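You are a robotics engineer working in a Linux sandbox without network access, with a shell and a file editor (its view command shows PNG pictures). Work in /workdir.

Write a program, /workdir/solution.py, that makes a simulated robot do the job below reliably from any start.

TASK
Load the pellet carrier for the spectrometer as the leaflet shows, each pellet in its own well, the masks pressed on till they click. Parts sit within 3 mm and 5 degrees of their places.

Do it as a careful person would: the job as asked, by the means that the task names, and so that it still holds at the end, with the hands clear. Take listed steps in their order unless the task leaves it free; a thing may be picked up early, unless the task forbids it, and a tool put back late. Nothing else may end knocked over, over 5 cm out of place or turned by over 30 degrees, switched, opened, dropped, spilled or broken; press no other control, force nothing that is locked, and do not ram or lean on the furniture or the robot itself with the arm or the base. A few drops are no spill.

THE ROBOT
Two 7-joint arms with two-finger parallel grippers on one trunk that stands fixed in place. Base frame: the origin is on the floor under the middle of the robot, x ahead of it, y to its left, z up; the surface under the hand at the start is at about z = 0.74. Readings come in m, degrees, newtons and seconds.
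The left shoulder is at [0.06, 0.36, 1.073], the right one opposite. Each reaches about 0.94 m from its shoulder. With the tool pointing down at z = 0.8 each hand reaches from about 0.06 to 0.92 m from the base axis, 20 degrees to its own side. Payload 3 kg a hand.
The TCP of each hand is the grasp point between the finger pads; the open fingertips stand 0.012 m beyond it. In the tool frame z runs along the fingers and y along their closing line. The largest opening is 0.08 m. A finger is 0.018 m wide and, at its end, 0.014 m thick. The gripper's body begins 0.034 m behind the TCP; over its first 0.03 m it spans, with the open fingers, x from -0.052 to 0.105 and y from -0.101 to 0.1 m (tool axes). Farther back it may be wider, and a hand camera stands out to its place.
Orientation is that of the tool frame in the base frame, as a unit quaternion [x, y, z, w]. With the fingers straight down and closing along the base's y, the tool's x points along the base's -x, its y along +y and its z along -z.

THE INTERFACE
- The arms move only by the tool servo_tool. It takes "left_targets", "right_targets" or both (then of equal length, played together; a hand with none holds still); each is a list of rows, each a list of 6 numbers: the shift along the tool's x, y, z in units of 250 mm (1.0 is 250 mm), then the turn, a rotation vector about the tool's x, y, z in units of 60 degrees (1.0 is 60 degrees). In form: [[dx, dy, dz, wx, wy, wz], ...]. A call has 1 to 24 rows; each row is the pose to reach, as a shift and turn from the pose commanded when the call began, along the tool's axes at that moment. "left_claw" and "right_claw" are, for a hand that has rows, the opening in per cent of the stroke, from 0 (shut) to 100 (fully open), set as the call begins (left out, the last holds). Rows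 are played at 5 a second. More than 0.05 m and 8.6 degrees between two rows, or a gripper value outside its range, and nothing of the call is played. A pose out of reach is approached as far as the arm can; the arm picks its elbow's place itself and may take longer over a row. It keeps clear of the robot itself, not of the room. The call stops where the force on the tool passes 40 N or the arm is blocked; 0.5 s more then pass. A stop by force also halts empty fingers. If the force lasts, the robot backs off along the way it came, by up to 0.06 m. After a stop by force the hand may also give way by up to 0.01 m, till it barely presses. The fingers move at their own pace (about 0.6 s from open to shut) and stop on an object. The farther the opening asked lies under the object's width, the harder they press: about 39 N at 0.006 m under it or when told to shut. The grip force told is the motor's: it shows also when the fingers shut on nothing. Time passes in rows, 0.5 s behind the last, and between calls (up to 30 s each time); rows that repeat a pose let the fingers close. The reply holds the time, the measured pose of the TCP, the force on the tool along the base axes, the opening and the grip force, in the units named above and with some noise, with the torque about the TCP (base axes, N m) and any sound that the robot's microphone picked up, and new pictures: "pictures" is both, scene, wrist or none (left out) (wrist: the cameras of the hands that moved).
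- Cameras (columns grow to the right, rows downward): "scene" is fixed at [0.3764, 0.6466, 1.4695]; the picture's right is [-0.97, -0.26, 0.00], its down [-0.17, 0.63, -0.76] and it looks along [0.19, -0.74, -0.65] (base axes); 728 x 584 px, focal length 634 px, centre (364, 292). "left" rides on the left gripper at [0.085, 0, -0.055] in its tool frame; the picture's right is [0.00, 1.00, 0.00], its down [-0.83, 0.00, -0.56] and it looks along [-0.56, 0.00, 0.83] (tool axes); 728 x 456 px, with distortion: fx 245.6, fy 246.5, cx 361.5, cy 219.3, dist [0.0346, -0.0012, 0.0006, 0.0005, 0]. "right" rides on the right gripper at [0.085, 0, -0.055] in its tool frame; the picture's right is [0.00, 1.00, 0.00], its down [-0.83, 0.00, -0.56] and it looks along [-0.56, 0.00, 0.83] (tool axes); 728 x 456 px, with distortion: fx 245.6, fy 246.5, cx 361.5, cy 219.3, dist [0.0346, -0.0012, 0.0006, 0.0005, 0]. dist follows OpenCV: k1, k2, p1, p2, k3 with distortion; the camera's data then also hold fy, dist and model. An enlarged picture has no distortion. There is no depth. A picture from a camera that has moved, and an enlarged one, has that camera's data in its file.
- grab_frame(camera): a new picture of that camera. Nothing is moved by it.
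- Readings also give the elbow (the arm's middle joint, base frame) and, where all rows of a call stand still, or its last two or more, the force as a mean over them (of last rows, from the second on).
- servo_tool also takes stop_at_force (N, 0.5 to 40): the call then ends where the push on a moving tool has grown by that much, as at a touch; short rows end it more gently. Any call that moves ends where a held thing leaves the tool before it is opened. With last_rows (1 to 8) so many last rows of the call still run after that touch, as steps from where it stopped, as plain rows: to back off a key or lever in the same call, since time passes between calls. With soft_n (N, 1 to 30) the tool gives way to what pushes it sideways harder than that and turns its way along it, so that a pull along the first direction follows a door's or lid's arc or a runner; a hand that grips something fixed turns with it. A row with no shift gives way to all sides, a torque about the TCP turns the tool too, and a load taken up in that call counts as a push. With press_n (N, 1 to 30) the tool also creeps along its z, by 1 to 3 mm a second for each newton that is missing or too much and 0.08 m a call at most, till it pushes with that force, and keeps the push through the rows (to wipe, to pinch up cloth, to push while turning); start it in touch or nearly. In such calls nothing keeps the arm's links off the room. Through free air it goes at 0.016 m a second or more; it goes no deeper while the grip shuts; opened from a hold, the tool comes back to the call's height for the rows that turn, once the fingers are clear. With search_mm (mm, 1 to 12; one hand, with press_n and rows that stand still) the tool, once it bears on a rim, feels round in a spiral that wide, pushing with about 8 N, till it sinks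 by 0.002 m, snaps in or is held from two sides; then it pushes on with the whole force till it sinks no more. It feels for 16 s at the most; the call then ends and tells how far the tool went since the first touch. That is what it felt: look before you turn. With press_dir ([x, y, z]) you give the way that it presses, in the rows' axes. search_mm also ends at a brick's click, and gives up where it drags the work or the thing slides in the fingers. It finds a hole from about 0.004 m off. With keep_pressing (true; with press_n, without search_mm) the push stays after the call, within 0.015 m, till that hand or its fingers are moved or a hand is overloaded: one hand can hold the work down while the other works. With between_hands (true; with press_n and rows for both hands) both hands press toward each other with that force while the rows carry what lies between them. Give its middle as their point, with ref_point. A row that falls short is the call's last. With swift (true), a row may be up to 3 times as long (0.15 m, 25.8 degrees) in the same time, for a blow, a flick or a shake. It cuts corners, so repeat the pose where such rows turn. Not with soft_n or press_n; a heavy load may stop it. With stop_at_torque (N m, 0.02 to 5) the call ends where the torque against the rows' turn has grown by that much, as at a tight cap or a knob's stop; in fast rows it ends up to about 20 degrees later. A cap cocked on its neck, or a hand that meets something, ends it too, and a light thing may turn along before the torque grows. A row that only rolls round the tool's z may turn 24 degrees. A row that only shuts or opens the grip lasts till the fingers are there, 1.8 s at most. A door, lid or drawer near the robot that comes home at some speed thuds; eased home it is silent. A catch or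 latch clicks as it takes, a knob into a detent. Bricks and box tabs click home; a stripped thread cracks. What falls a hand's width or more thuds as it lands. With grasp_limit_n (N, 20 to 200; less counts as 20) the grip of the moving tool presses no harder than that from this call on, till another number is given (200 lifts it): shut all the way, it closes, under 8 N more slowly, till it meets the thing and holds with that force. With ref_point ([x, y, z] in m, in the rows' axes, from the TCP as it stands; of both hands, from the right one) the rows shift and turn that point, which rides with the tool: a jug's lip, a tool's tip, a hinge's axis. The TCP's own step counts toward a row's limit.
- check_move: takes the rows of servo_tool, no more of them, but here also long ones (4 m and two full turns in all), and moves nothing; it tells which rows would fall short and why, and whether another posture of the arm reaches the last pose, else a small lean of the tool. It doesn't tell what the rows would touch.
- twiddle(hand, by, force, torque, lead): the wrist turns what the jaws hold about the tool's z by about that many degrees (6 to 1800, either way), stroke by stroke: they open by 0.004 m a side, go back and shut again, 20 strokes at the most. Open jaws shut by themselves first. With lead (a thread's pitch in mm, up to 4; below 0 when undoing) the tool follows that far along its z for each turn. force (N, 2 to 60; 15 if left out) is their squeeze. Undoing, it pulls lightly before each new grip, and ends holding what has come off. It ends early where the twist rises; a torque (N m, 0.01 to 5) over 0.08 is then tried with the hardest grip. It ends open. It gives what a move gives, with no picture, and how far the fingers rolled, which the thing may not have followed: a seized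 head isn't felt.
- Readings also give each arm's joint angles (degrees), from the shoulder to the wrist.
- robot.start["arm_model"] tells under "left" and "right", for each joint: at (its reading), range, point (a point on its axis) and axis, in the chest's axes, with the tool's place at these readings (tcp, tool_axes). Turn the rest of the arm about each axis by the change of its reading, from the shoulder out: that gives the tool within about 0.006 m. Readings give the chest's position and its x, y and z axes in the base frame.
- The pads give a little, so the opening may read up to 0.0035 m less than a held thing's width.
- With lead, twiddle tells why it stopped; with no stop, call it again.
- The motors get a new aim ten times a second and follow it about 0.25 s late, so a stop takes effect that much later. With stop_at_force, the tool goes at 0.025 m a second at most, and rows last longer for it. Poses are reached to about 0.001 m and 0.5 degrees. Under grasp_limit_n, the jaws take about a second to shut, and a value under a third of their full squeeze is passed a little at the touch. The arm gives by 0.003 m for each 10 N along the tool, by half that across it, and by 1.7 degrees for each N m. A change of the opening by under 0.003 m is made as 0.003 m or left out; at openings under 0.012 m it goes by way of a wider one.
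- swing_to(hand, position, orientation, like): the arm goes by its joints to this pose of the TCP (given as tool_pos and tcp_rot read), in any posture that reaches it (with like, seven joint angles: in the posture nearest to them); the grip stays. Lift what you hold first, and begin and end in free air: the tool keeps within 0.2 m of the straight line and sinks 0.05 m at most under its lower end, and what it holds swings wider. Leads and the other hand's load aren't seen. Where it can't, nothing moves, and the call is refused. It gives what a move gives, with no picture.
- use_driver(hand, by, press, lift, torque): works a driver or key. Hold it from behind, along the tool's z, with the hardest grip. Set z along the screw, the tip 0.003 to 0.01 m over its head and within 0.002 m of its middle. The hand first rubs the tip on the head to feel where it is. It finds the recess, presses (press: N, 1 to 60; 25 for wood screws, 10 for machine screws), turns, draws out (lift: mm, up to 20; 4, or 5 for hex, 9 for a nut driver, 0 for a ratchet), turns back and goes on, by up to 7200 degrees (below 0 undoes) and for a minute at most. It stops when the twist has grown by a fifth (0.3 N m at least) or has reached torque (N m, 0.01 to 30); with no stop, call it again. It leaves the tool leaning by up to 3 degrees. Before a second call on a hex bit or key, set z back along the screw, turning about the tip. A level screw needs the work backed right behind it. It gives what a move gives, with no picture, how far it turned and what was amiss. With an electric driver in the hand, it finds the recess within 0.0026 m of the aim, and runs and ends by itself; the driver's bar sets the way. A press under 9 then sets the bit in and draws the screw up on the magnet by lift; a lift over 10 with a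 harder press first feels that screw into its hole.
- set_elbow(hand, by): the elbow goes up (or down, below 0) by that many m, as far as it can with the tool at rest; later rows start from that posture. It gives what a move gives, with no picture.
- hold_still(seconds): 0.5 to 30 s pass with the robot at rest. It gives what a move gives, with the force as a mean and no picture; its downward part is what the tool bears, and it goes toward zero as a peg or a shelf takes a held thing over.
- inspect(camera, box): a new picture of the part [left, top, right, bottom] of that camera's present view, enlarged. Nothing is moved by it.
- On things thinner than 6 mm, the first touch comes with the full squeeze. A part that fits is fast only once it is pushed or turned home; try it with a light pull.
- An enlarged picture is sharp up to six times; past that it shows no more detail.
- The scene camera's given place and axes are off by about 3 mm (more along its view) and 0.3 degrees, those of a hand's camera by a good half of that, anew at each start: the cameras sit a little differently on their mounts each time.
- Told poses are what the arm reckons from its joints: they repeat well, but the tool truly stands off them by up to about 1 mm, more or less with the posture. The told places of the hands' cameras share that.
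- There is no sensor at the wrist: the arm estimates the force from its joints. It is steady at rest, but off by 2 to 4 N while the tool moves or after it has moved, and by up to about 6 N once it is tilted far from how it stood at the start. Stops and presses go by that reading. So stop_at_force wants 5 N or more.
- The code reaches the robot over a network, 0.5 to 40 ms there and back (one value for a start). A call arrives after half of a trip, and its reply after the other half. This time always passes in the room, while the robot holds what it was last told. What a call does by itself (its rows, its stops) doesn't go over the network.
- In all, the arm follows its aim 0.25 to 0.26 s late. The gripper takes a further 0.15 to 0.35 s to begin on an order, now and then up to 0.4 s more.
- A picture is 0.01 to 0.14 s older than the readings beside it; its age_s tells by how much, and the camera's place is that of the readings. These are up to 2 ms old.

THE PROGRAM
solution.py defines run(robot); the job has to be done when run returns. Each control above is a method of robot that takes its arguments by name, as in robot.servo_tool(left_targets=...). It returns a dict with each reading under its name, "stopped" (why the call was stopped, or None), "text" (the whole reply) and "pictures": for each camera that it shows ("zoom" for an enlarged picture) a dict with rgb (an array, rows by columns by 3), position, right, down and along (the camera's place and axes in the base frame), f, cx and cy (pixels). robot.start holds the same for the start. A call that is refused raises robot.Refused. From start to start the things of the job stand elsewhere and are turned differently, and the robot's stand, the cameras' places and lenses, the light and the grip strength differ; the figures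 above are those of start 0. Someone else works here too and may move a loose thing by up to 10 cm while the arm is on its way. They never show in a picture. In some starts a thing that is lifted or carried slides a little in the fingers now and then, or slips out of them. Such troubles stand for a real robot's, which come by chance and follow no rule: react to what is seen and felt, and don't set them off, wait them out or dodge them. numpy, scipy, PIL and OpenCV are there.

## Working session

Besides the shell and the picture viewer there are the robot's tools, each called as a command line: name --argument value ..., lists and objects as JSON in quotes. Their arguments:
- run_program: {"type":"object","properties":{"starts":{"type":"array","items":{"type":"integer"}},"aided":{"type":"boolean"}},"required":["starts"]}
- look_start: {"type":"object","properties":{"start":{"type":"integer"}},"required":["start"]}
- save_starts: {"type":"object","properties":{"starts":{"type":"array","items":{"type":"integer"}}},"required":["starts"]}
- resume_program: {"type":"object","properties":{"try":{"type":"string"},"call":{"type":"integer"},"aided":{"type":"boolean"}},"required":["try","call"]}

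Start 0 reads:
time_s: 0.0
left_tool_pos: [0.4852, 0.0079, 0.9855]
left_tcp_rot: [0.0, 1.0, 0.0, 0.0]
left_ft_force: [0.0, 0.0, 0.0]
left_wrist_torque: [0.0, 0.0, 0.0]
left_finger_gap: 0.0801
left_grasp_force: 0.0
left_joint angles: [33.4, 6.5, 6.4, 123.8, -0.9, 49.8, 40.3]
left_elbow: [0.153, 0.288, 1.3781]
right_tool_pos: [0.4454, -0.3939, 1.0502]
right_tcp_rot: [-0.001, 1.0, 0.0, 0.0]
right_ft_force: [0.0, 0.0, 0.0]
right_wrist_torque: [0.0, 0.0, 0.0]
right_finger_gap: 0.0801
right_grasp_force: 0.2
right_joint angles: [-6.0, -27.1, 0.9, 149.3, 0.5, 57.8, -5.5]
right_elbow: [-0.0101, -0.3508, 1.3918]
chest position: [0.0, 0.0002, 1.0733]
chest axes: [[1.0, 0.0004, 0.0], [-0.0004, 1.0, 0.0], [0.0, 0.0, 1.0]]
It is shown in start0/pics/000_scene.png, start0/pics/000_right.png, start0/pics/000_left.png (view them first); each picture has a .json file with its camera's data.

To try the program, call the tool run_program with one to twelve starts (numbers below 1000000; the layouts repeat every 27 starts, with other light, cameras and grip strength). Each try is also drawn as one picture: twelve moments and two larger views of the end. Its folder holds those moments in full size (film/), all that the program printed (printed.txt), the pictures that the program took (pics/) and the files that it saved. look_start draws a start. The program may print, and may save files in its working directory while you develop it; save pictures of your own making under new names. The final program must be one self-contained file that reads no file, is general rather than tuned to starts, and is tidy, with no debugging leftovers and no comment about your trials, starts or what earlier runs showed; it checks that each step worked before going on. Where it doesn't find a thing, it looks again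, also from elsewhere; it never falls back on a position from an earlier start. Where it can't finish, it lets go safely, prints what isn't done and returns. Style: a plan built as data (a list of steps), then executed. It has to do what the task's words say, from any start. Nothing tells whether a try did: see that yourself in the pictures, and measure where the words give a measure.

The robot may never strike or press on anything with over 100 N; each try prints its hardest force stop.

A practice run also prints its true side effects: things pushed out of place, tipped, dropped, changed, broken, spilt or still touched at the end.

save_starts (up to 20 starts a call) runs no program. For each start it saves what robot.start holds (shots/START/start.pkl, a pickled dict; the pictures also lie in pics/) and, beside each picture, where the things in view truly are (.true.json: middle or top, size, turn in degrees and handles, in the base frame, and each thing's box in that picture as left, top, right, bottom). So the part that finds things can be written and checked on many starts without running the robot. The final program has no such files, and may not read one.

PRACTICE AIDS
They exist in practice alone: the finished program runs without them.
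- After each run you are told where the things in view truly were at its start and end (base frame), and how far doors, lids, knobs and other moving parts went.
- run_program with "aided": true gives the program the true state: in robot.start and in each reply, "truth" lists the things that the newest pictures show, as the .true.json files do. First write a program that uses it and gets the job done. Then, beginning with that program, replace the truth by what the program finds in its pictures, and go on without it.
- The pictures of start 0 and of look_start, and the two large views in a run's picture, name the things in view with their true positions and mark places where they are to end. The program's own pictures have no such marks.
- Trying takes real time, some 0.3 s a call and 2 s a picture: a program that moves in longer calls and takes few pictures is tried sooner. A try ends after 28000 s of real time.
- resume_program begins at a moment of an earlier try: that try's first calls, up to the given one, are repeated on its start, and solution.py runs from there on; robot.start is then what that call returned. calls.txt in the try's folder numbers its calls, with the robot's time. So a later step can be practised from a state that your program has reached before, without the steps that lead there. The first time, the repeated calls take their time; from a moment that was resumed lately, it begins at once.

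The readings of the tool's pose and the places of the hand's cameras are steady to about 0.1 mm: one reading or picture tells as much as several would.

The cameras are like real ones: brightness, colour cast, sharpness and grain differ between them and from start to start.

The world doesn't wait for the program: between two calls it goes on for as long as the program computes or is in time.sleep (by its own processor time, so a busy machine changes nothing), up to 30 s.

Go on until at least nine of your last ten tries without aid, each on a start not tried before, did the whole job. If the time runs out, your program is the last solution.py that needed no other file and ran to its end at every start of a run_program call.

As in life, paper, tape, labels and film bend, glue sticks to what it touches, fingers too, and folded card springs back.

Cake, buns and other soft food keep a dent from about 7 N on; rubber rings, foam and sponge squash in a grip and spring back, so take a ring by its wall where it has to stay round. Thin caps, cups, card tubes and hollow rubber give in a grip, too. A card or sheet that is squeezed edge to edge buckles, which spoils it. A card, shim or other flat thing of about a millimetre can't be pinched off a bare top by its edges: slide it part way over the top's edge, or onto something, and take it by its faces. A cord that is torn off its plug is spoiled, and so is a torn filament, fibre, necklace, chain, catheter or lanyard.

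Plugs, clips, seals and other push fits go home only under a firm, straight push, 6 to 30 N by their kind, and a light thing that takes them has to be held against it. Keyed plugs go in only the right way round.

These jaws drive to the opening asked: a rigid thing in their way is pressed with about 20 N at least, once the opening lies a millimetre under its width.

```bash
cd /workdir; ls -laR . | head -50; cat start0/pics/*.json
```

```text
.:
total 16
drwxr-xr-x  4 agent agent 4096 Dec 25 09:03 .
drwxr-xr-x 22 root  root  4096 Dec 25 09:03 ..
drwxr-xr-x  2 agent agent 4096 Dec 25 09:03 pics
drwxr-xr-x  3 agent agent 4096 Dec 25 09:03 start0

./pics:
total 8
drwxr-xr-x 2 agent agent 4096 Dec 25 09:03 .
drwxr-xr-x 4 agent agent 4096 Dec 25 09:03 ..

./start0:
total 12
drwxr-xr-x 3 agent agent 4096 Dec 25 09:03 .
drwxr-xr-x 4 agent agent 4096 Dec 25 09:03 ..
drwxr-xr-x 2 agent agent 4096 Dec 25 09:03 pics

./start0/pics:
total 1508
drwxr-xr-x 2 agent agent   4096 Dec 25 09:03 .
drwxr-xr-x 3 agent agent   4096 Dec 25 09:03 ..
-rw-r--r-- 1 agent agent    270 Jan  1  1970 000_left.json
-rw-r--r-- 1 agent agent 465104 Jan  1  1970 000_left.png
-rw-r--r-- 1 agent agent    275 Jan  1  1970 000_right.json
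-rw-r--r-- 1 agent agent 494746 Jan  1  1970 000_right.png
-rw-r--r-- 1 agent agent    197 Jan  1  1970 000_scene.json
-rw-r--r-- 1 agent agent 559999 Jan  1  1970 000_scene.png
{"position": [0.3999, 0.0072, 1.0396], "right": [-0.0, 1.0, -0.0001], "down": [0.828, 0.0001, 0.5608], "along": [0.5608, -0.0001, -0.828], "f": 245.6, "cx": 361.5, "cy": 219.3, "fy": 246.5, "dist": [0.0346, -0.0012, 0.0006, 0.0005, 0], "model": "radial", "age_s": 0.017}{"position": [0.3602, -0.3945, 1.1046], "right": [-0.0013, 1.0, -0.0007], "down": [0.8276, 0.0014, 0.5613], "along": [0.5613, 0.0002, -0.8276], "f": 245.6, "cx": 361.5, "cy": 219.3, "fy": 246.5, "dist": [0.0346, -0.0012, 0.0006, 0.0005, 0], "model": "radial", "age_s": 0.018}{"position": [0.3764, 0.6466, 1.4695], "right": [-0.9667, -0.2561, 0.0], "down": [-0.1662, 0.6274, -0.7608], "along": [0.1948, -0.7354, -0.649], "f": 633.9, "cx": 364.0, "cy": 292.0, "age_s": 0.09}
```

View /workdir/start0/pics/000_scene.png

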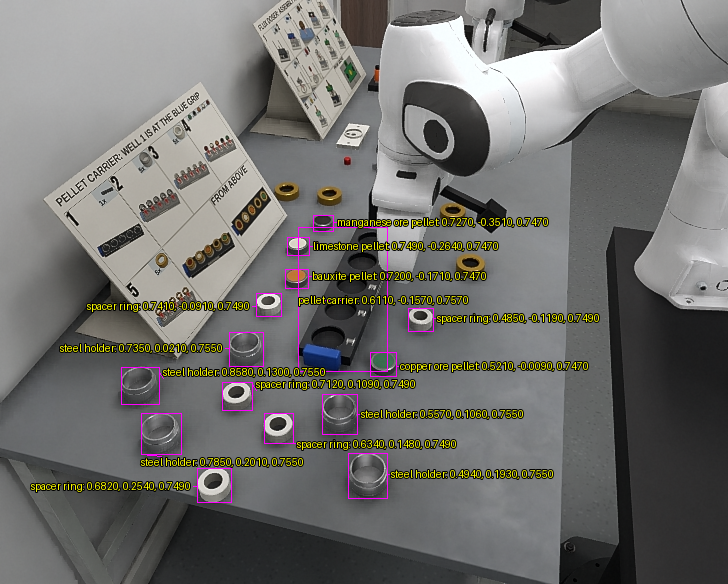

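View /workdir/start0/pics/000_left.png

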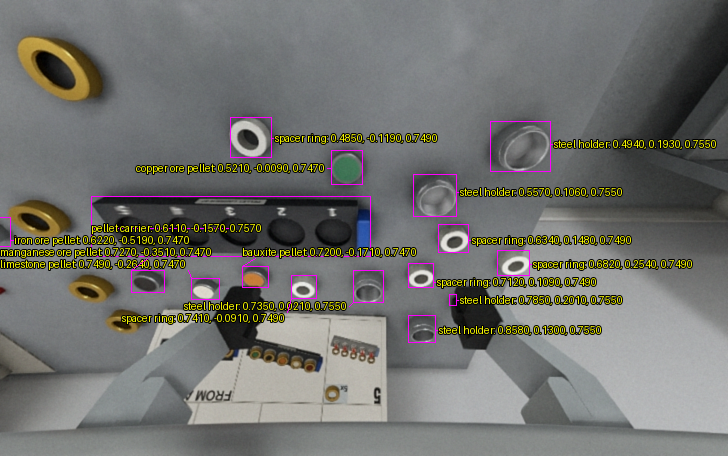

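View /workdir/start0/pics/000_right.png

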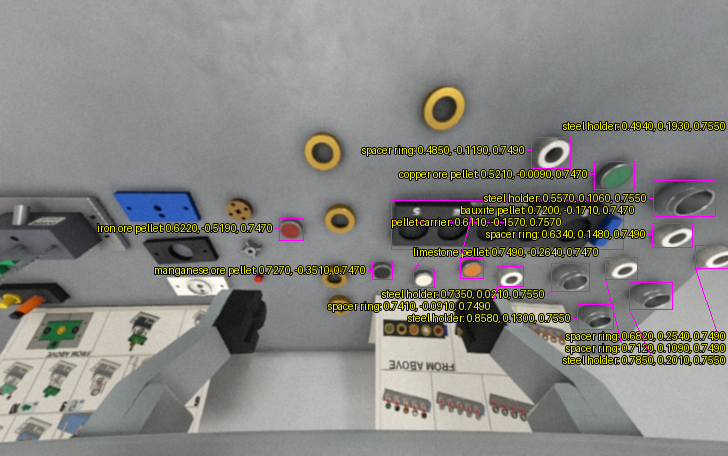

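```bash
cd /workdir; cat > solution.py <<'E'
import numpy as np
from PIL import Image
def run(robot):
    for k,v in robot.start.items():
        if k!='pictures': print(k, v)
    for i,b in enumerate([[30,70,300,370],[40,130,190,260],[130,80,260,200],[90,220,220,350],[170,150,300,280],[280,210,400,380]]):
        r=robot.inspect(camera='scene',box=b)
        print(r['text']); print({k:(v if k!='rgb' else v.shape) for k,v in r['pictures']['zoom'].items()})
E
nproc; free -g; python3 -c "import cv2,scipy,numpy,sys;print(cv2.__version__,scipy.__version__,numpy.__version__,sys.version)"; pip list 2>/dev/null
```

```text
2
               total        used        free      shared  buff/cache   available
Mem:               3           0           3           0           0           3
Swap:              0           0           0
4.12.0 1.16.1 2.3.5 3.13.15 (main, Aug  5 2026, 12:25:43) [GCC 15.3.0]
```

run_program --starts '[0]' --aided true

```text
start 0: the program ran to its end; ended at 0 s after 6 calls; force stops 0; side effects: none; picture: runs/001_start0/film.png
truly, at the start (base frame, m): pellet carrier middle [0.611, -0.157, 0.757], turned -91.0 degrees; steel holder middle [0.735, 0.021, 0.755], turned -115.0 degrees; spacer ring middle [0.682, 0.254, 0.749], turned 162.0 degrees; iron ore pellet middle [0.622, -0.519, 0.747], turned -150.0 degrees; steel holder middle [0.858, 0.13, 0.755], turned 172.0 degrees; spacer ring middle [0.634, 0.148, 0.749], turned 111.0 degrees; limestone pellet middle [0.749, -0.264, 0.747], turned 148.0 degrees; steel holder middle [0.494, 0.193, 0.755], turned 144.0 degrees; spacer ring middle [0.741, -0.091, 0.749], turned -47.0 degrees; bauxite pellet middle [0.72, -0.171, 0.747], turned 63.0 degrees; steel holder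 middle [0.557, 0.106, 0.755], turned -15.0 degrees; spacer ring middle [0.712, 0.109, 0.749], turned 0.0 degrees; manganese ore pellet middle [0.727, -0.351, 0.747], turned 152.0 degrees; steel holder middle [0.785, 0.201, 0.755], turned 96.0 degrees; spacer ring middle [0.485, -0.119, 0.749], turned 134.0 degrees; copper ore pellet middle [0.521, -0.009, 0.747], turned 145.0 degrees
truly, at the end (base frame, m): pellet carrier middle [0.611, -0.157, 0.757], turned -91.0 degrees; steel holder middle [0.735, 0.021, 0.755], turned -115.0 degrees; spacer ring middle [0.682, 0.254, 0.749], turned 162.0 degrees; iron ore pellet middle [0.622, -0.519, 0.747], turned -150.0 degrees; steel holder middle [0.858, 0.13, 0.755], turned 172.0 degrees; spacer ring middle [0.634, 0.148, 0.749], turned 111.0 degrees; limestone pellet middle [0.749, -0.264, 0.747], turned 148.0 degrees; steel holder middle [0.494, 0.193, 0.755], turned 144.0 degrees; spacer ring middle [0.741, -0.091, 0.749], turned -47.0 degrees; bauxite pellet middle [0.72, -0.171, 0.747], turned 63.0 degrees; steel holder middle [0.557, 0.106, 0.755], turned -15.0 degrees; spacer ring middle [0.712, 0.109, 0.749], turned 0.0 degrees; manganese ore pellet middle [0.727, -0.351, 0.747], turned 152.0 degrees; steel holder middle [0.785, 0.201, 0.755], turned 96.0 degrees; spacer ring middle [0.485, -0.119, 0.749], turned 134.0 degrees; copper ore pellet middle [0.521, -0.009, 0.747], turned 145.0 degrees
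e': [[-164.0, 164.0], [-99.0, 99.0], [-164.0, 164.0], [6.0, 174.0], [-164.0, 164.0], [-33.0, 179.0], [-209.0, 119.0]], 'point': [[0.06, -0.36, 0.0], [0.06, -0.36, 0.0], [-0.0831, -0.3449, 0.2814], [-0.0099, -0.3513, 0.3189], [0.3574, -0.3855, 0.1841], [0.3574, -0.3855, 0.1841], [0.4451, -0.3939, 0.0772]], 'axis': [[0.0, 0.0, 1.0], [0.1047, 0.9945, 0.0], [-0.4527, 0.0477, 0.8904], [0.0902, 0.9959, -0.0075], [0.8424, -0.0803, -0.5329], [0.0945, 0.9955, -0.0006], [0.0007, -0.0007, -1.0]], 'slides': [False, False, False, False, False, False, False], 'tcp': [0.4452, -0.394, -0.0228], 'tool_axes': [[-1.0, -0.0013, -0.0007], [-0.0013, 1.0, -0.0007], [0.0007, -0.0007, -1.0]]}}
1.95 times; it has an f, cx and cy of its own
{'position': array([0.3764, 0.6466, 1.4695]), 'right': array([-0.9667, -0.2561,  0.    ]), 'down': array([-0.1662,  0.6274, -0.7608]), 'along': array([ 0.1948, -0.7354, -0.649 ]), 'f': 1233.9, 'cx': 708.6, 'cy': 432.2, 'age_s': 0.063, 'rgb': (584, 728, 3)}
4.49 times; it has an f, cx and cy of its own
{'position': array([0.3764, 0.6466, 1.4695]), 'right': array([-0.9667, -0.2561,  0.    ]), 'down': array([-0.1662,  0.6274, -0.7608]), 'along': array([ 0.1948, -0.7354, -0.649 ]), 'f': 2847.5, 'cx': 1482.6, 'cy': 727.8, 'age_s': 0.073, 'rgb': (584, 728, 3)}
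4.87 times; it has an f, cx and cy of its own
{'position': array([0.3764, 0.6466, 1.4695]), 'right': array([-0.9667, -0.2561,  0.    ]), 'down': array([-0.1662,  0.6274, -0.7608]), 'along': array([ 0.1948, -0.7354, -0.649 ]), 'f': 3084.8, 'cx': 1186.5, 'cy': 1031.7, 'age_s': 0.083, 'rgb': (584, 728, 3)}
4.49 times; it has an f, cx and cy of its own
{'position': array([0.3764, 0.6466, 1.4695]), 'right': array([-0.9667, -0.2561,  0.    ]), 'down': array([-0.1662,  0.6274, -0.7608]), 'along': array([ 0.1948, -0.7354, -0.649 ]), 'f': 2847.5, 'cx': 1302.9, 'cy': 323.4, 'age_s': 0.093, 'rgb': (584, 728, 3)}
4.49 times; it has an f, cx and cy of its own
{'position': array([0.3764, 0.6466, 1.4695]), 'right': array([-0.9667, -0.2561,  0.    ]), 'down': array([-0.1662,  0.6274, -0.7608]), 'along': array([ 0.1948, -0.7354, -0.649 ]), 'f': 2847.5, 'cx': 943.5, 'cy': 637.9, 'age_s': 0.047, 'rgb': (584, 728, 3)}
3.44 times; it has an f, cx and cy of its own
{'position': array([0.3764, 0.6466, 1.4695]), 'right': array([-0.9667, -0.2561,  0.    ]), 'down': array([-0.1662,  0.6274, -0.7608]), 'along': array([ 0.1948, -0.7354, -0.649 ]), 'f': 2177.5, 'cx': 446.4, 'cy': 281.7, 'age_s': 0.057, 'rgb': (584, 728, 3)}
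```

save_starts --starts '[0,1,2,3,4,5,6,7,8,9,10,11,12,13]'

```text
shots/0: start.pkl, pics/000_scene.true.json, pics/000_right.true.json, pics/000_left.true.json
shots/1: start.pkl, pics/000_scene.true.json, pics/000_right.true.json, pics/000_left.true.json
shots/2: start.pkl, pics/000_scene.true.json, pics/000_right.true.json, pics/000_left.true.json
shots/3: start.pkl, pics/000_scene.true.json, pics/000_right.true.json, pics/000_left.true.json
shots/4: start.pkl, pics/000_scene.true.json, pics/000_right.true.json, pics/000_left.true.json
shots/5: start.pkl, pics/000_scene.true.json, pics/000_right.true.json, pics/000_left.true.json
shots/6: start.pkl, pics/000_scene.true.json, pics/000_right.true.json, pics/000_left.true.json
shots/7: start.pkl, pics/000_scene.true.json, pics/000_right.true.json, pics/000_left.true.json
shots/8: start.pkl, pics/000_scene.true.json, pics/000_right.true.json, pics/000_left.true.json
shots/9: start.pkl, pics/000_scene.true.json, pics/000_right.true.json, pics/000_left.true.json
shots/10: start.pkl, pics/000_scene.true.json, pics/000_right.true.json, pics/000_left.true.json
shots/11: start.pkl, pics/000_scene.true.json, pics/000_right.true.json, pics/000_left.true.json
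shots/12: start.pkl, pics/000_scene.true.json, pics/000_right.true.json, pics/000_left.true.json
shots/13: start.pkl, pics/000_scene.true.json, pics/000_right.true.json, pics/000_left.true.json
```

```bash
cd /workdir; ls -R runs/001_start0 shots/0; cat runs/001_start0/printed.txt | cut -c1-3000; cat shots/0/pics/000_scene.true.json
```

```text
runs/001_start0:
calls.txt
film
film.png
pics
printed.txt
solution.py

runs/001_start0/film:
00_0s.png
01_0s.png
02_0s.png
03_0s.png
04_0s.png
05_0s.png
06_0s.png
07_0s.png
08_0s.png
09_0s.png
10_0s.png
11_0s.png

runs/001_start0/pics:
000_left.json
000_left.png
000_right.json
000_right.png
000_scene.json
000_scene.png
001_zoom.json
001_zoom.png
002_zoom.json
002_zoom.png
003_zoom.json
003_zoom.png
004_zoom.json
004_zoom.png
005_zoom.json
005_zoom.png
006_zoom.json
006_zoom.png

shots/0:
pics
start.pkl

shots/0/pics:
000_left.json
000_left.png
000_left.true.json
000_right.json
000_right.png
000_right.true.json
000_scene.json
000_scene.png
000_scene.true.json
stopped None
text time_s: 0.0
left_tool_pos: [0.4852, 0.0079, 0.9855]
left_tcp_rot: [0.0, 1.0, 0.0, 0.0]
left_ft_force: [0.0, 0.0, 0.0]
left_wrist_torque: [0.0, 0.0, 0.0]
left_finger_gap: 0.0801
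left_grasp_force: 0.0
left_joint angles: [33.4, 6.5, 6.4, 123.8, -0.9, 49.8, 40.3]
left_elbow: [0.153, 0.288, 1.3781]
right_tool_pos: [0.4454, -0.3939, 1.0502]
right_tcp_rot: [-0.001, 1.0, 0.0, 0.0]
right_ft_force: [0.0, 0.0, 0.0]
right_wrist_torque: [0.0, 0.0, 0.0]
right_finger_gap: 0.0801
right_grasp_force: 0.2
right_joint angles: [-6.0, -27.1, 0.9, 149.3, 0.5, 57.8, -5.5]
right_elbow: [-0.0101, -0.3508, 1.3918]
chest position: [0.0, 0.0002, 1.0733]
chest axes: [[1.0, 0.0004, 0.0], [-0.0004, 1.0, 0.0], [0.0, 0.0, 1.0]]
time_s 0.0
left_tool_pos [0.4852, 0.0079, 0.9855]
left_tcp_rot [0.0, 1.0, 0.0, 0.0]
left_ft_force [0.0, 0.0, 0.0]
left_wrist_torque [0.0, 0.0, 0.0]
left_finger_gap 0.0801
left_grasp_force 0.0
left_joint angles [33.4, 6.5, 6.4, 123.8, -0.9, 49.8, 40.3]
left_elbow [0.153, 0.288, 1.3781]
right_tool_pos [0.4454, -0.3939, 1.0502]
right_tcp_rot [-0.001, 1.0, 0.0, 0.0]
right_ft_force [0.0, 0.0, 0.0]
right_wrist_torque [0.0, 0.0, 0.0]
right_finger_gap 0.0801
right_grasp_force 0.2
right_joint angles [-6.0, -27.1, 0.9, 149.3, 0.5, 57.8, -5.5]
right_elbow [-0.0101, -0.3508, 1.3918]
chest position [0.0, 0.0002, 1.0733]
chest axes [[1.0, 0.0004, 0.0], [-0.0004, 1.0, 0.0], [0.0, 0.0, 1.0]]
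truth [{'name': 'pellet carrier', 'centre': [0.611, -0.157, 0.757], 'size': [0.358, 0.084, 0.034], 'yaw': -91.0, 'tilt': 0, 'foot_top_z': [0.74, 0.774]}, {'name': 'steel holder', 'centre': [0.735, 0.021, 0.755], 'size': [0.05, 0.05, 0.03], 'yaw': -115.0, 'tilt': 0, 'foot_top_z': [0.74, 0.77]}, {'name': 'spacer ring', 'centre': [0.682, 0.254, 0.749], 'size': [0.04, 0.04, 0.018], 'yaw': 162.0, 'tilt': 0, 'foot_top_z': [0.74, 0.758]}, {'name': 'iron ore pellet', 'centre': [0.622, -0.519, 0.747], 'size': [0.04, 0.04, 0.014], 'yaw': -150.0, 'tilt': 0, 'foot_top_z': [0.74, 0.754]}, {'name': 'steel holder', 'centre': [0.858, 0.13, 0.755], 'size': [0.05, 0.05, 0.03], 'yaw': 172.0, 'tilt': 0, 'foot_top_z': [0.74, 0.77]}, {'name': 'spacer ring', 'centre': [0.634, 0.148, 0.749], 'size': [0.04, 0.04, 0.018], 'yaw': 111.0, 'tilt': 0, 'foot_top_z': [0.74, 0.758]}, {'name': 'limestone pellet', 'centre': [0.749, -0.264, 0.747], 'size': [0.04, 0.04, 0.014], 'yaw': 148.0, 'tilt': 0, 'foot_top_z': [0.74, 0.754]}, {'name': 'steel holder', 'centre': [0.494, 0.193, 0.755], 'size': [0.05, 0.05, 0.03], 'yaw': 144.0, 'tilt': 0, 'foot_top_z': [0.74, 0.77]}, {'name': 'spacer ring', 'centre': [0.741, -0.091, 0.749], 'size': [0.04, 0.04, 0.018], 'yaw': -47.0, 'tilt': 0, 'foot_top_z': [0.74, 0.758]}, {'name': 'bauxite pellet', 'centre': [0.72, -0.171, 0.747], 'size': [0.04, 0.04, 0.014], 'yaw': 63.0, 'tilt': 0, 'foot_top_z': [0.74, 0.754]}, {'name': 'steel holder', 'centre': [0.557, 0.106, 0.755], 'size': [0.05, 0.05, 0.03], 'yaw': -15.0, 'tilt': 0, 'foot_top_z': [0.74, 0.77]}, {'name': 'spacer ring', 'centre': [0.712, 0.109, 0.749], 'size': [0.04, 0.04, 0.018], 'yaw': 0.0, 'tilt': 0, 'foot_top_z': [0.74, 0.758]}, {'name': 'manganese ore pellet', 'centre': [0.727, -0.351, 0.747], 'size': [0.04, 0.04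, 0.014], 'yaw': 152.0, 'tilt': 0, 'foot_top_z': [0.74, 0.754]}, {'name': 'steel holder', 'centre': [0.785, 0.201, 0.755], 'size': [0.05, 0.05, 0.03], 'yaw': 96.0, 'tilt': 0, 'foot_top_z': [0.74, 0.77]}, {'name': 'spacer ring', 'centre': [0.485, -0.119, 0.749], 'size': [0.04, 0.04, 0.018], 'yaw': 134.0, 'tilt': 0, 'foot_top_z': [0.74, 0.758]}, {'name': 'copper ore pellet', 'centre': [0.521, -0.009, 0.747], 'size': [0.04, 0.04, 0.014], 'yaw': 145.0, 'tilt': 0, 'foot_top_z': [0.74, 0.754]}]
arm_model {'left': {'at': [33.38, 6.51, 6.37, 123.76, -0.94, 49.75, 40.32], 'range': [[-164.0, 164.0], [-99.0, 99.0], [-164.0, 164.0], [6.0, 174.0], [-164.0, 164.0], [-33.0, 179.0], [-209.0, 119.0]], 'point': [[0.06, 0.36, 0.0], [0.06, 0.36, 0.0], [0.0899, 0.3403, 0.314], [0.1529, 0.2878, 0.3047], [0.418, 0.0647, 0.1196], [0.418, 0.0647, 0.1196], [0.4851, 0.0078, 0.0126]], 'axis': [[0.0, 0.0, -1.0], [0.5501, 0.8351, 0.0], [-0.0947, 0.0624, -0.9935], [0.6388, 0.7693, -0.0126], [-0.5821, 0.4939, 0.6459], [0.6469, 0.7625, 0.0], [-0.0002, 0.0002, 1.0]], 'slides': [False, False, False, False, False, False, False], 'tcp': [0.4851, 0.0078, -0.0874], 'tool_axes': [[-1.0, -0.0002, -0.0002], [-0.0002, 1.0, -0.0002], [0.0002, -0.0002, -1.0]]}, 'right': {'at': [-6.01, -27.08, 0.94, 149.28, 0.46, 57.75, -5.49], 'range': [[-164.0, 164.0], [-99.0, 99.0], [-164.0, 164.0], [6.0, 174.0], [-164.0, 164.0], [-33.0, 179.0], [-209.0, 119.0]], 'point': [[0.06, -0.36, 0.0], [0.06, -0.36, 0.0], [-0.0831, -0.3449, 0.2814], [-0.0099, -0.3513, 0.3189], [0.3574, -0.3855, 0.1841], [0.3574, -0.3855, 0.1841], [0.4451, -0.3939, 0.0772]], 'axis': [[0.0, 0.0, 1.0], [0.1047, 0.9945, 0.0], [-0.4527, 0.0477, 0.8904], [0.0902, 0.9959, -0.0075], [0.8424, -0.0803, -0.5329], [0.0945, 0.9955, -0.0006], [0.0007, -0.0007, -1.0]], 'slides':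 [False, False, False, False, False, False, False], 'tcp': [0.4452, -0.394, -0.0228], 'tool_axes': [[-1.0, -0.0013, -0.0007], [-0.0013, 1.0, -0.0007], [0.0007, -0.0007, -1.0]]}}
1.95 times; it has an f, cx and cy of its own
{'position': array([0.3764, 0.6466, 1.4695]), 'right': array([-0.9667, -0.2561,  0.    ]), 'down': array([-0.1662,  0.6274, -0.7608]), 'along': array([ 0.1948, -0.7354, -0.649 ]), 'f': 1233.9, 'cx': 708.6, 'cy': 432.2, 'age_s': 0.063, 'rgb': (584, 728, 3)}
4.49 times; it has an f, cx and cy of its own
{'position': array([0.3764, 0.6466, 1.4695]), 'right': array([-0.9667, -0.2561,  0.    ]), 'down': array([-0.1662,  0.6274, -0.7608]), 'along': array([ 0.1948, -0.7354, -0.649 ]), 'f': 2847.5, 'cx': 1482.6, 'cy': 727.8, 'age_s': 0.073, 'rgb': (584, 728, 3)}
4.87 times; it has an f, cx and cy of its own
{'position': array([0.3764, 0.6466, 1.4695]), 'right': array([-0.9667, -0.2561,  0.    ]), 'down': array([-0.1662,  0.6274, -0.7608]), 'along': array([ 0.1948, -0.7354, -0.649 ]), 'f': 3084.8, 'cx': 1186.5, 'cy': 1031.7, 'age_s': 0.083, 'rgb': (584, 728, 3)}
4.49 times; it has an f, cx and cy of its own
{'position': array([0.3764, 0.6466, 1.4695]), 'right': array([-0.9667, -0.2561,  0.    ]), 'down': array([-0.1662,  0.6274, -0.7608]), 'along': array([ 0.1948, -0.7354, -0.649 ]), 'f': 2847.5, 'cx': 1302.9, 'cy': 323.4, 'age_s': 0.093, 'rgb': (584, 728, 3)}
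4.49 times; it has an f, cx and cy of its own
{'position': array([0.3764, 0.6466, 1.4695]), 'right': array([-0.9667, -0.2561,  0.    ]), 'down': array([-0.1662,  0.6274, -0.7608]), 'along': array([ 0.1948, -0.7354, -0.649 ]), 'f': 2847.5, 'cx': 943.5, 'cy': 637.9, 'age_s': 0.047, 'rgb': (584, 728, 3)}
3.44 times; it has an f, cx and cy of its own
{'position': array([0.3764, 0.6466, 1.4695]), 'right': array([-0.9667, -0.2561,  0.    ]), 'down': array([-0.1662,  0.6274, -0.7608]), 'along': array([ 0.1948, -0.7354, -0.649 ]), 'f': 2177.5, 'cx': 446.4, 'cy': 281.7, 'age_s': 0.057, 'rgb': (584, 728, 3)}
{"time_s": 0.0, "things": [{"name": "pellet carrier", "centre": [0.611, -0.157, 0.757], "size": [0.358, 0.084, 0.034], "yaw": -91.0, "tilt": 0, "foot_top_z": [0.74, 0.774], "box": [298, 227, 387, 371]}, {"name": "steel holder", "centre": [0.735, 0.021, 0.755], "size": [0.05, 0.05, 0.03], "yaw": -115.0, "tilt": 0, "foot_top_z": [0.74, 0.77], "box": [229, 332, 263, 366]}, {"name": "spacer ring", "centre": [0.682, 0.254, 0.749], "size": [0.04, 0.04, 0.018], "yaw": 162.0, "tilt": 0, "foot_top_z": [0.74, 0.758], "box": [197, 468, 231, 502]}, {"name": "iron ore pellet", "centre": [0.622, -0.519, 0.747], "size": [0.04, 0.04, 0.014], "yaw": -150.0, "tilt": 0, "foot_top_z": [0.74, 0.754]}, {"name": "steel holder", "centre": [0.858, 0.13, 0.755], "size": [0.05, 0.05, 0.03], "yaw": 172.0, "tilt": 0, "foot_top_z": [0.74, 0.77], "box": [121, 367, 159, 404]}, {"name": "spacer ring", "centre": [0.634, 0.148, 0.749], "size": [0.04, 0.04, 0.018], "yaw": 111.0, "tilt": 0, "foot_top_z": [0.74, 0.758], "box": [264, 413, 293, 443]}, {"name": "limestone pellet", "centre": [0.749, -0.264, 0.747], "size": [0.04, 0.04, 0.014], "yaw": 148.0, "tilt": 0, "foot_top_z": [0.74, 0.754], "box": [287, 237, 309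, 255]}, {"name": "steel holder", "centre": [0.494, 0.193, 0.755], "size": [0.05, 0.05, 0.03], "yaw": 144.0, "tilt": 0, "foot_top_z": [0.74, 0.77], "box": [348, 453, 387, 498]}, {"name": "spacer ring", "centre": [0.741, -0.091, 0.749], "size": [0.04, 0.04, 0.018], "yaw": -47.0, "tilt": 0, "foot_top_z": [0.74, 0.758], "box": [256, 293, 281, 316]}, {"name": "bauxite pellet", "centre": [0.72, -0.171, 0.747], "size": [0.04, 0.04, 0.014], "yaw": 63.0, "tilt": 0, "foot_top_z": [0.74, 0.754], "box": [285, 269, 308, 288]}, {"name": "steel holder", "centre": [0.557, 0.106, 0.755], "size": [0.05, 0.05, 0.03], "yaw": -15.0, "tilt": 0, "foot_top_z": [0.74, 0.77], "box": [322, 394, 357, 434]}, {"name": "spacer ring", "centre": [0.712, 0.109, 0.749], "size": [0.04, 0.04, 0.018], "yaw": 0.0, "tilt": 0, "foot_top_z": [0.74, 0.758], "box": [222, 382, 252, 410]}, {"name": "manganese ore pellet", "centre": [0.727, -0.351, 0.747], "size": [0.04, 0.04, 0.014], "yaw": 152.0, "tilt": 0, "foot_top_z": [0.74, 0.754], "box": [313, 215, 333, 231]}, {"name": "steel holder", "centre": [0.785, 0.201, 0.755], "size": [0.05, 0.05, 0.03], "yaw": 96.0, "tilt": 0, "foot_top_z": [0.74, 0.77], "box": [141, 413, 181, 454]}, {"name": "spacer ring", "centre": [0.485, -0.119, 0.749], "size": [0.04, 0.04, 0.018], "yaw": 134.0, "tilt": 0, "foot_top_z": [0.74, 0.758], "box": [408, 308, 433, 331]}, {"name": "copper ore pellet", "centre": [0.521, -0.009, 0.747], "size": [0.04, 0.04, 0.014], "yaw": 145.0, "tilt": 0, "foot_top_z": [0.74, 0.754], "box": [370, 352, 396, 376]}]}
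```

View /workdir/runs/001_start0/pics/001_zoom.png

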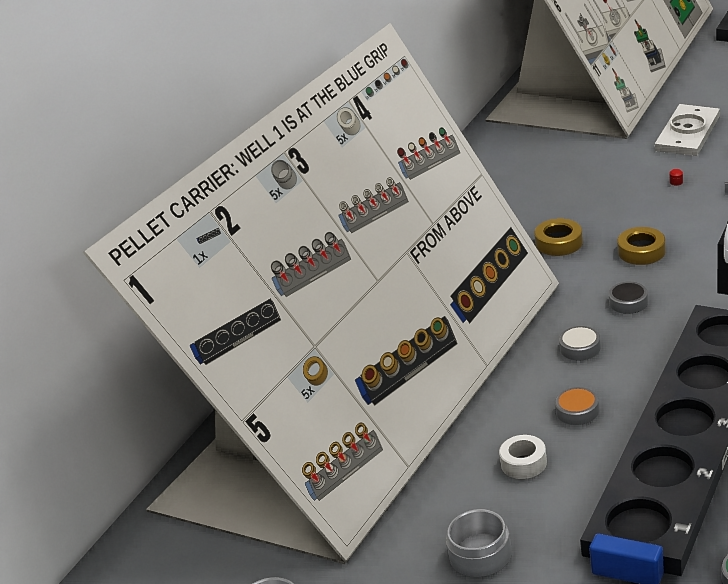

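View /workdir/runs/001_start0/pics/003_zoom.png

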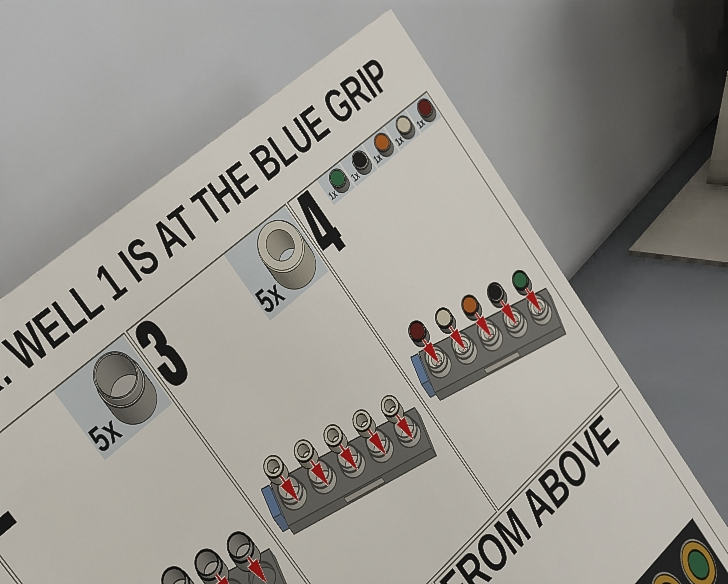

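View /workdir/runs/001_start0/pics/005_zoom.png

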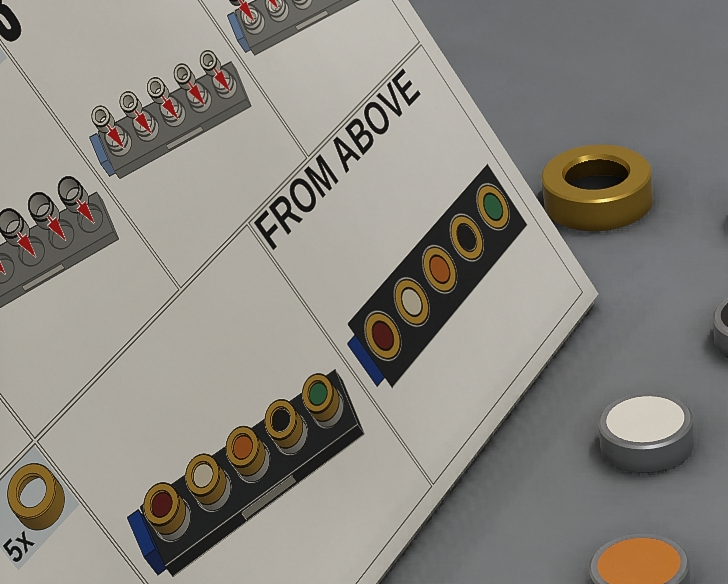

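View /workdir/runs/001_start0/pics/006_zoom.png

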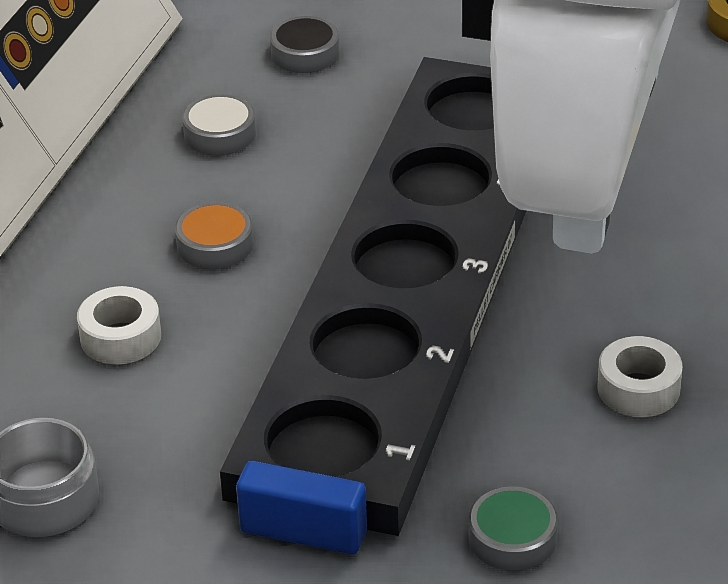

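```bash
cd /workdir; cat > mont.py <<'E'
import sys
from PIL import Image, ImageDraw
def mont(files, out, cols=2, scale=1.0):
    ims=[Image.open(f).convert('RGB') for f in files]
    w=max(i.width for i in ims); h=max(i.height for i in ims)
    rows=(len(ims)+cols-1)//cols
    M=Image.new('RGB',(w*cols,h*rows))
    for k,i in enumerate(ims):
        ImageDraw.Draw(i).text((3,3),files[k][-40:],fill=(255,0,0))
        M.paste(i,((k%cols)*w,(k//cols)*h))
    if scale!=1: M=M.resize((int(M.width*scale),int(M.height*scale)),Image.LANCZOS)
    M.save(out)
if __name__=='__main__':
    mont(sys.argv[4:],sys.argv[1],int(sys.argv[2]),float(sys.argv[3]))
E
python3 mont.py pics/m1.png 3 0.9 shots/{1,2,3,4,5,6}/pics/000_scene.png; python3 mont.py pics/m2.png 3 0.9 shots/{7,8,9,10,11,12}/pics/000_scene.png
python3 - <<'E'
import pickle,json,glob
import numpy as np
for s in range(14):
    d=pickle.load(open(f'shots/{s}/start.pkl','rb'))
    T={}
    for f in glob.glob(f'shots/{s}/pics/*.true.json'):
        for t in json.load(open(f))['things']:
            T[(t['name'],tuple(t['centre']))]=t
    c=[t for t in T.values() if t['name']=='pellet carrier'][0]
    P=np.array([t['centre'] for t in T.values()])
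    print(s,c['centre'],c['size'],c['yaw'],c['foot_top_z'],len(T),P.min(0),P.max(0),d['left_tool_pos'],d['right_tool_pos'],d['pictures']['scene']['position'], d['chest position'])
    print('   ',sorted(set((t['name'],tuple(t['size'])) for t in T.values())))
E
```

```text
0 [0.611, -0.157, 0.757] [0.358, 0.084, 0.034] -91.0 [0.74, 0.774] 16 [ 0.485 -0.519  0.747] [0.858 0.254 0.757] [0.4852, 0.0079, 0.9855] [0.4454, -0.3939, 1.0502] [0.3764 0.6466 1.4695] [0.0, 0.0002, 1.0733]
    [('bauxite pellet', (0.04, 0.04, 0.014)), ('copper ore pellet', (0.04, 0.04, 0.014)), ('iron ore pellet', (0.04, 0.04, 0.014)), ('limestone pellet', (0.04, 0.04, 0.014)), ('manganese ore pellet', (0.04, 0.04, 0.014)), ('pellet carrier', (0.358, 0.084, 0.034)), ('spacer ring', (0.04, 0.04, 0.018)), ('steel holder', (0.05, 0.05, 0.03))]
1 [0.592, -0.104, 0.757] [0.358, 0.084, 0.034] -89.0 [0.74, 0.774] 16 [ 0.401 -0.346  0.747] [0.782 0.287 0.757] [0.5325, 0.1435, 1.0157] [0.4802, -0.2984, 1.0281] [ 0.0547 -1.3984  1.8791] [0.0, -0.0, 1.0731]
    [('bauxite pellet', (0.04, 0.04, 0.014)), ('copper ore pellet', (0.04, 0.04, 0.014)), ('iron ore pellet', (0.04, 0.04, 0.014)), ('limestone pellet', (0.04, 0.04, 0.014)), ('manganese ore pellet', (0.04, 0.04, 0.014)), ('pellet carrier', (0.358, 0.084, 0.034)), ('spacer ring', (0.04, 0.04, 0.018)), ('steel holder', (0.05, 0.05, 0.03))]
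2 [0.6, -0.112, 0.757] [0.358, 0.084, 0.034] -93.0 [0.74, 0.774] 16 [ 0.344 -0.228  0.747] [0.9   0.265 0.757] [0.4791, 0.0759, 0.998] [0.4625, -0.3791, 0.9833] [0.3411 0.6959 1.5058] [-0.0002, 0.0, 1.0728]
    [('bauxite pellet', (0.04, 0.04, 0.014)), ('copper ore pellet', (0.04, 0.04, 0.014)), ('iron ore pellet', (0.04, 0.04, 0.014)), ('limestone pellet', (0.04, 0.04, 0.014)), ('manganese ore pellet', (0.04, 0.04, 0.014)), ('pellet carrier', (0.358, 0.084, 0.034)), ('spacer ring', (0.04, 0.04, 0.018)), ('steel holder', (0.05, 0.05, 0.03))]
3 [0.591, -0.022, 0.757] [0.358, 0.084, 0.034] -90.0 [0.74, 0.774] 16 [ 0.399 -0.203  0.747] [0.881 0.356 0.757] [0.5591, 0.2349, 1.0602] [0.5378, -0.2105, 0.9838] [ 0.3752 -0.1595  1.821 ] [0.0, 0.0001, 1.073]
    [('bauxite pellet', (0.04, 0.04, 0.014)), ('copper ore pellet', (0.04, 0.04, 0.014)), ('iron ore pellet', (0.04, 0.04, 0.014)), ('limestone pellet', (0.04, 0.04, 0.014)), ('manganese ore pellet', (0.04, 0.04, 0.014)), ('pellet carrier', (0.358, 0.084, 0.034)), ('spacer ring', (0.04, 0.04, 0.018)), ('steel holder', (0.05, 0.05, 0.03))]
4 [0.643, 0.004, 0.757] [0.358, 0.084, 0.034] -90.0 [0.74, 0.774] 16 [ 0.52  -0.379  0.747] [0.918 0.354 0.757] [0.6514, 0.2472, 1.0216] [0.5972, -0.2615, 0.9958] [ 0.371  -0.2475  1.831 ] [-0.0001, -0.0001, 1.073]
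    [('bauxite pellet', (0.04, 0.04, 0.014)), ('copper ore pellet', (0.04, 0.04, 0.014)), ('iron ore pellet', (0.04, 0.04, 0.014)), ('limestone pellet', (0.04, 0.04, 0.014)), ('manganese ore pellet', (0.04, 0.04, 0.014)), ('pellet carrier', (0.358, 0.084, 0.034)), ('spacer ring', (0.04, 0.04, 0.018)), ('steel holder', (0.05, 0.05, 0.03))]
5 [0.58, -0.002, 0.757] [0.358, 0.084, 0.034] -91.0 [0.74, 0.774] 16 [ 0.442 -0.21   0.747] [0.909 0.334 0.757] [0.5734, 0.1733, 1.0794] [0.4832, -0.2155, 1.0544] [0.3392 0.7834 1.3792] [0.0, -0.0, 1.0731]
    [('bauxite pellet', (0.04, 0.04, 0.014)), ('copper ore pellet', (0.04, 0.04, 0.014)), ('iron ore pellet', (0.04, 0.04, 0.014)), ('limestone pellet', (0.04, 0.04, 0.014)), ('manganese ore pellet', (0.04, 0.04, 0.014)), ('pellet carrier', (0.358, 0.084, 0.034)), ('spacer ring', (0.04, 0.04, 0.018)), ('steel holder', (0.05, 0.05, 0.03))]
6 [0.643, -0.046, 0.757] [0.358, 0.084, 0.034] -90.0 [0.74, 0.774] 16 [ 0.468 -0.34   0.747] [0.944 0.31  0.757] [0.6498, 0.2001, 1.0464] [0.4748, -0.1993, 1.0167] [ 0.4535 -0.7726  1.5047] [-0.0002, -0.0, 1.0731]
    [('bauxite pellet', (0.04, 0.04, 0.014)), ('copper ore pellet', (0.04, 0.04, 0.014)), ('iron ore pellet', (0.04, 0.04, 0.014)), ('limestone pellet', (0.04, 0.04, 0.014)), ('manganese ore pellet', (0.04, 0.04, 0.014)), ('pellet carrier', (0.358, 0.084, 0.034)), ('spacer ring', (0.04, 0.04, 0.018)), ('steel holder', (0.05, 0.05, 0.03))]
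7 [0.643, -0.046, 0.757] [0.358, 0.084, 0.034] -90.0 [0.74, 0.774] 16 [ 0.414 -0.222  0.747] [0.906 0.327 0.757] [0.5741, 0.2437, 1.0861] [0.462, -0.249, 1.0656] [0.1003 0.6348 1.3742] [-0.0001, 0.0, 1.0729]
    [('bauxite pellet', (0.04, 0.04, 0.014)), ('copper ore pellet', (0.04, 0.04, 0.014)), ('iron ore pellet', (0.04, 0.04, 0.014)), ('limestone pellet', (0.04, 0.04, 0.014)), ('manganese ore pellet', (0.04, 0.04, 0.014)), ('pellet carrier', (0.358, 0.084, 0.034)), ('spacer ring', (0.04, 0.04, 0.018)), ('steel holder', (0.05, 0.05, 0.03))]
8 [0.593, 0.104, 0.757] [0.358, 0.084, 0.034] -90.0 [0.74, 0.774] 16 [ 0.382 -0.27   0.747] [0.842 0.474 0.757] [0.5369, 0.1926, 0.9935] [0.4767, -0.2016, 1.0745] [ 0.3693 -0.6889  1.381 ] [0.0002, 0.0, 1.0729]
    [('bauxite pellet', (0.04, 0.04, 0.014)), ('copper ore pellet', (0.04, 0.04, 0.014)), ('iron ore pellet', (0.04, 0.04, 0.014)), ('limestone pellet', (0.04, 0.04, 0.014)), ('manganese ore pellet', (0.04, 0.04, 0.014)), ('pellet carrier', (0.358, 0.084, 0.034)), ('spacer ring', (0.04, 0.04, 0.018)), ('steel holder', (0.05, 0.05, 0.03))]
9 [0.593, -0.096, 0.757] [0.358, 0.084, 0.034] -90.0 [0.74, 0.774] 16 [ 0.389 -0.393  0.747] [0.892 0.267 0.757] [0.6569, 0.1795, 1.0347] [0.544, -0.3646, 1.0283] [ 0.3029 -0.2325  1.7659] [-0.0001, -0.0001, 1.0729]
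    [('bauxite pellet', (0.04, 0.04, 0.014)), ('copper ore pellet', (0.04, 0.04, 0.014)), ('iron ore pellet', (0.04, 0.04, 0.014)), ('limestone pellet', (0.04, 0.04, 0.014)), ('manganese ore pellet', (0.04, 0.04, 0.014)), ('pellet carrier', (0.358, 0.084, 0.034)), ('spacer ring', (0.04, 0.04, 0.018)), ('steel holder', (0.05, 0.05, 0.03))]
10 [0.593, 0.004, 0.757] [0.358, 0.084, 0.034] -90.0 [0.74, 0.774] 16 [ 0.389 -0.266  0.747] [0.891 0.369 0.757] [0.5692, 0.2361, 1.0432] [0.5197, -0.2891, 1.0084] [0.2347 0.0941 2.1938] [-0.0, -0.0001, 1.073]
    [('bauxite pellet', (0.04, 0.04, 0.014)), ('copper ore pellet', (0.04, 0.04, 0.014)), ('iron ore pellet', (0.04, 0.04, 0.014)), ('limestone pellet', (0.04, 0.04, 0.014)), ('manganese ore pellet', (0.04, 0.04, 0.014)), ('pellet carrier', (0.358, 0.084, 0.034)), ('spacer ring', (0.04, 0.04, 0.018)), ('steel holder', (0.05, 0.05, 0.03))]
11 [0.643, 0.054, 0.757] [0.358, 0.084, 0.034] -90.0 [0.74, 0.774] 16 [ 0.436 -0.229  0.747] [0.938 0.398 0.757] [0.6068, 0.2879, 1.0122] [0.5508, -0.188, 1.0804] [ 0.4157 -0.2691  1.8677] [0.0, -0.0001, 1.0731]
    [('bauxite pellet', (0.04, 0.04, 0.014)), ('copper ore pellet', (0.04, 0.04, 0.014)), ('iron ore pellet', (0.04, 0.04, 0.014)), ('limestone pellet', (0.04, 0.04, 0.014)), ('manganese ore pellet', (0.04, 0.04, 0.014)), ('pellet carrier', (0.358, 0.084, 0.034)), ('spacer ring', (0.04, 0.04, 0.018)), ('steel holder', (0.05, 0.05, 0.03))]
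12 [0.593, -0.046, 0.757] [0.358, 0.084, 0.034] -90.0 [0.74, 0.774] 16 [ 0.46  -0.354  0.747] [0.843 0.333 0.757] [0.611, 0.1968, 1.0603] [0.5535, -0.3984, 0.9847] [ 0.3713 -0.2438  1.8499] [0.0, -0.0, 1.073]
    [('bauxite pellet', (0.04, 0.04, 0.014)), ('copper ore pellet', (0.04, 0.04, 0.014)), ('iron ore pellet', (0.04, 0.04, 0.014)), ('limestone pellet', (0.04, 0.04, 0.014)), ('manganese ore pellet', (0.04, 0.04, 0.014)), ('pellet carrier', (0.358, 0.084, 0.034)), ('spacer ring', (0.04, 0.04, 0.018)), ('steel holder', (0.05, 0.05, 0.03))]
13 [0.607, 0.026, 0.757] [0.358, 0.084, 0.034] -90.0 [0.74, 0.774] 16 [ 0.429 -0.214  0.747] [0.865 0.355 0.757] [0.6123, 0.2515, 0.9909] [0.6118, -0.189, 1.0737] [ 0.0707 -0.6186  1.4052] [0.0, -0.0001, 1.073]
    [('bauxite pellet', (0.04, 0.04, 0.014)), ('copper ore pellet', (0.04, 0.04, 0.014)), ('iron ore pellet', (0.04, 0.04, 0.014)), ('limestone pellet', (0.04, 0.04, 0.014)), ('manganese ore pellet', (0.04, 0.04, 0.014)), ('pellet carrier', (0.358, 0.084, 0.034)), ('spacer ring', (0.04, 0.04, 0.018)), ('steel holder', (0.05, 0.05, 0.03))]
```

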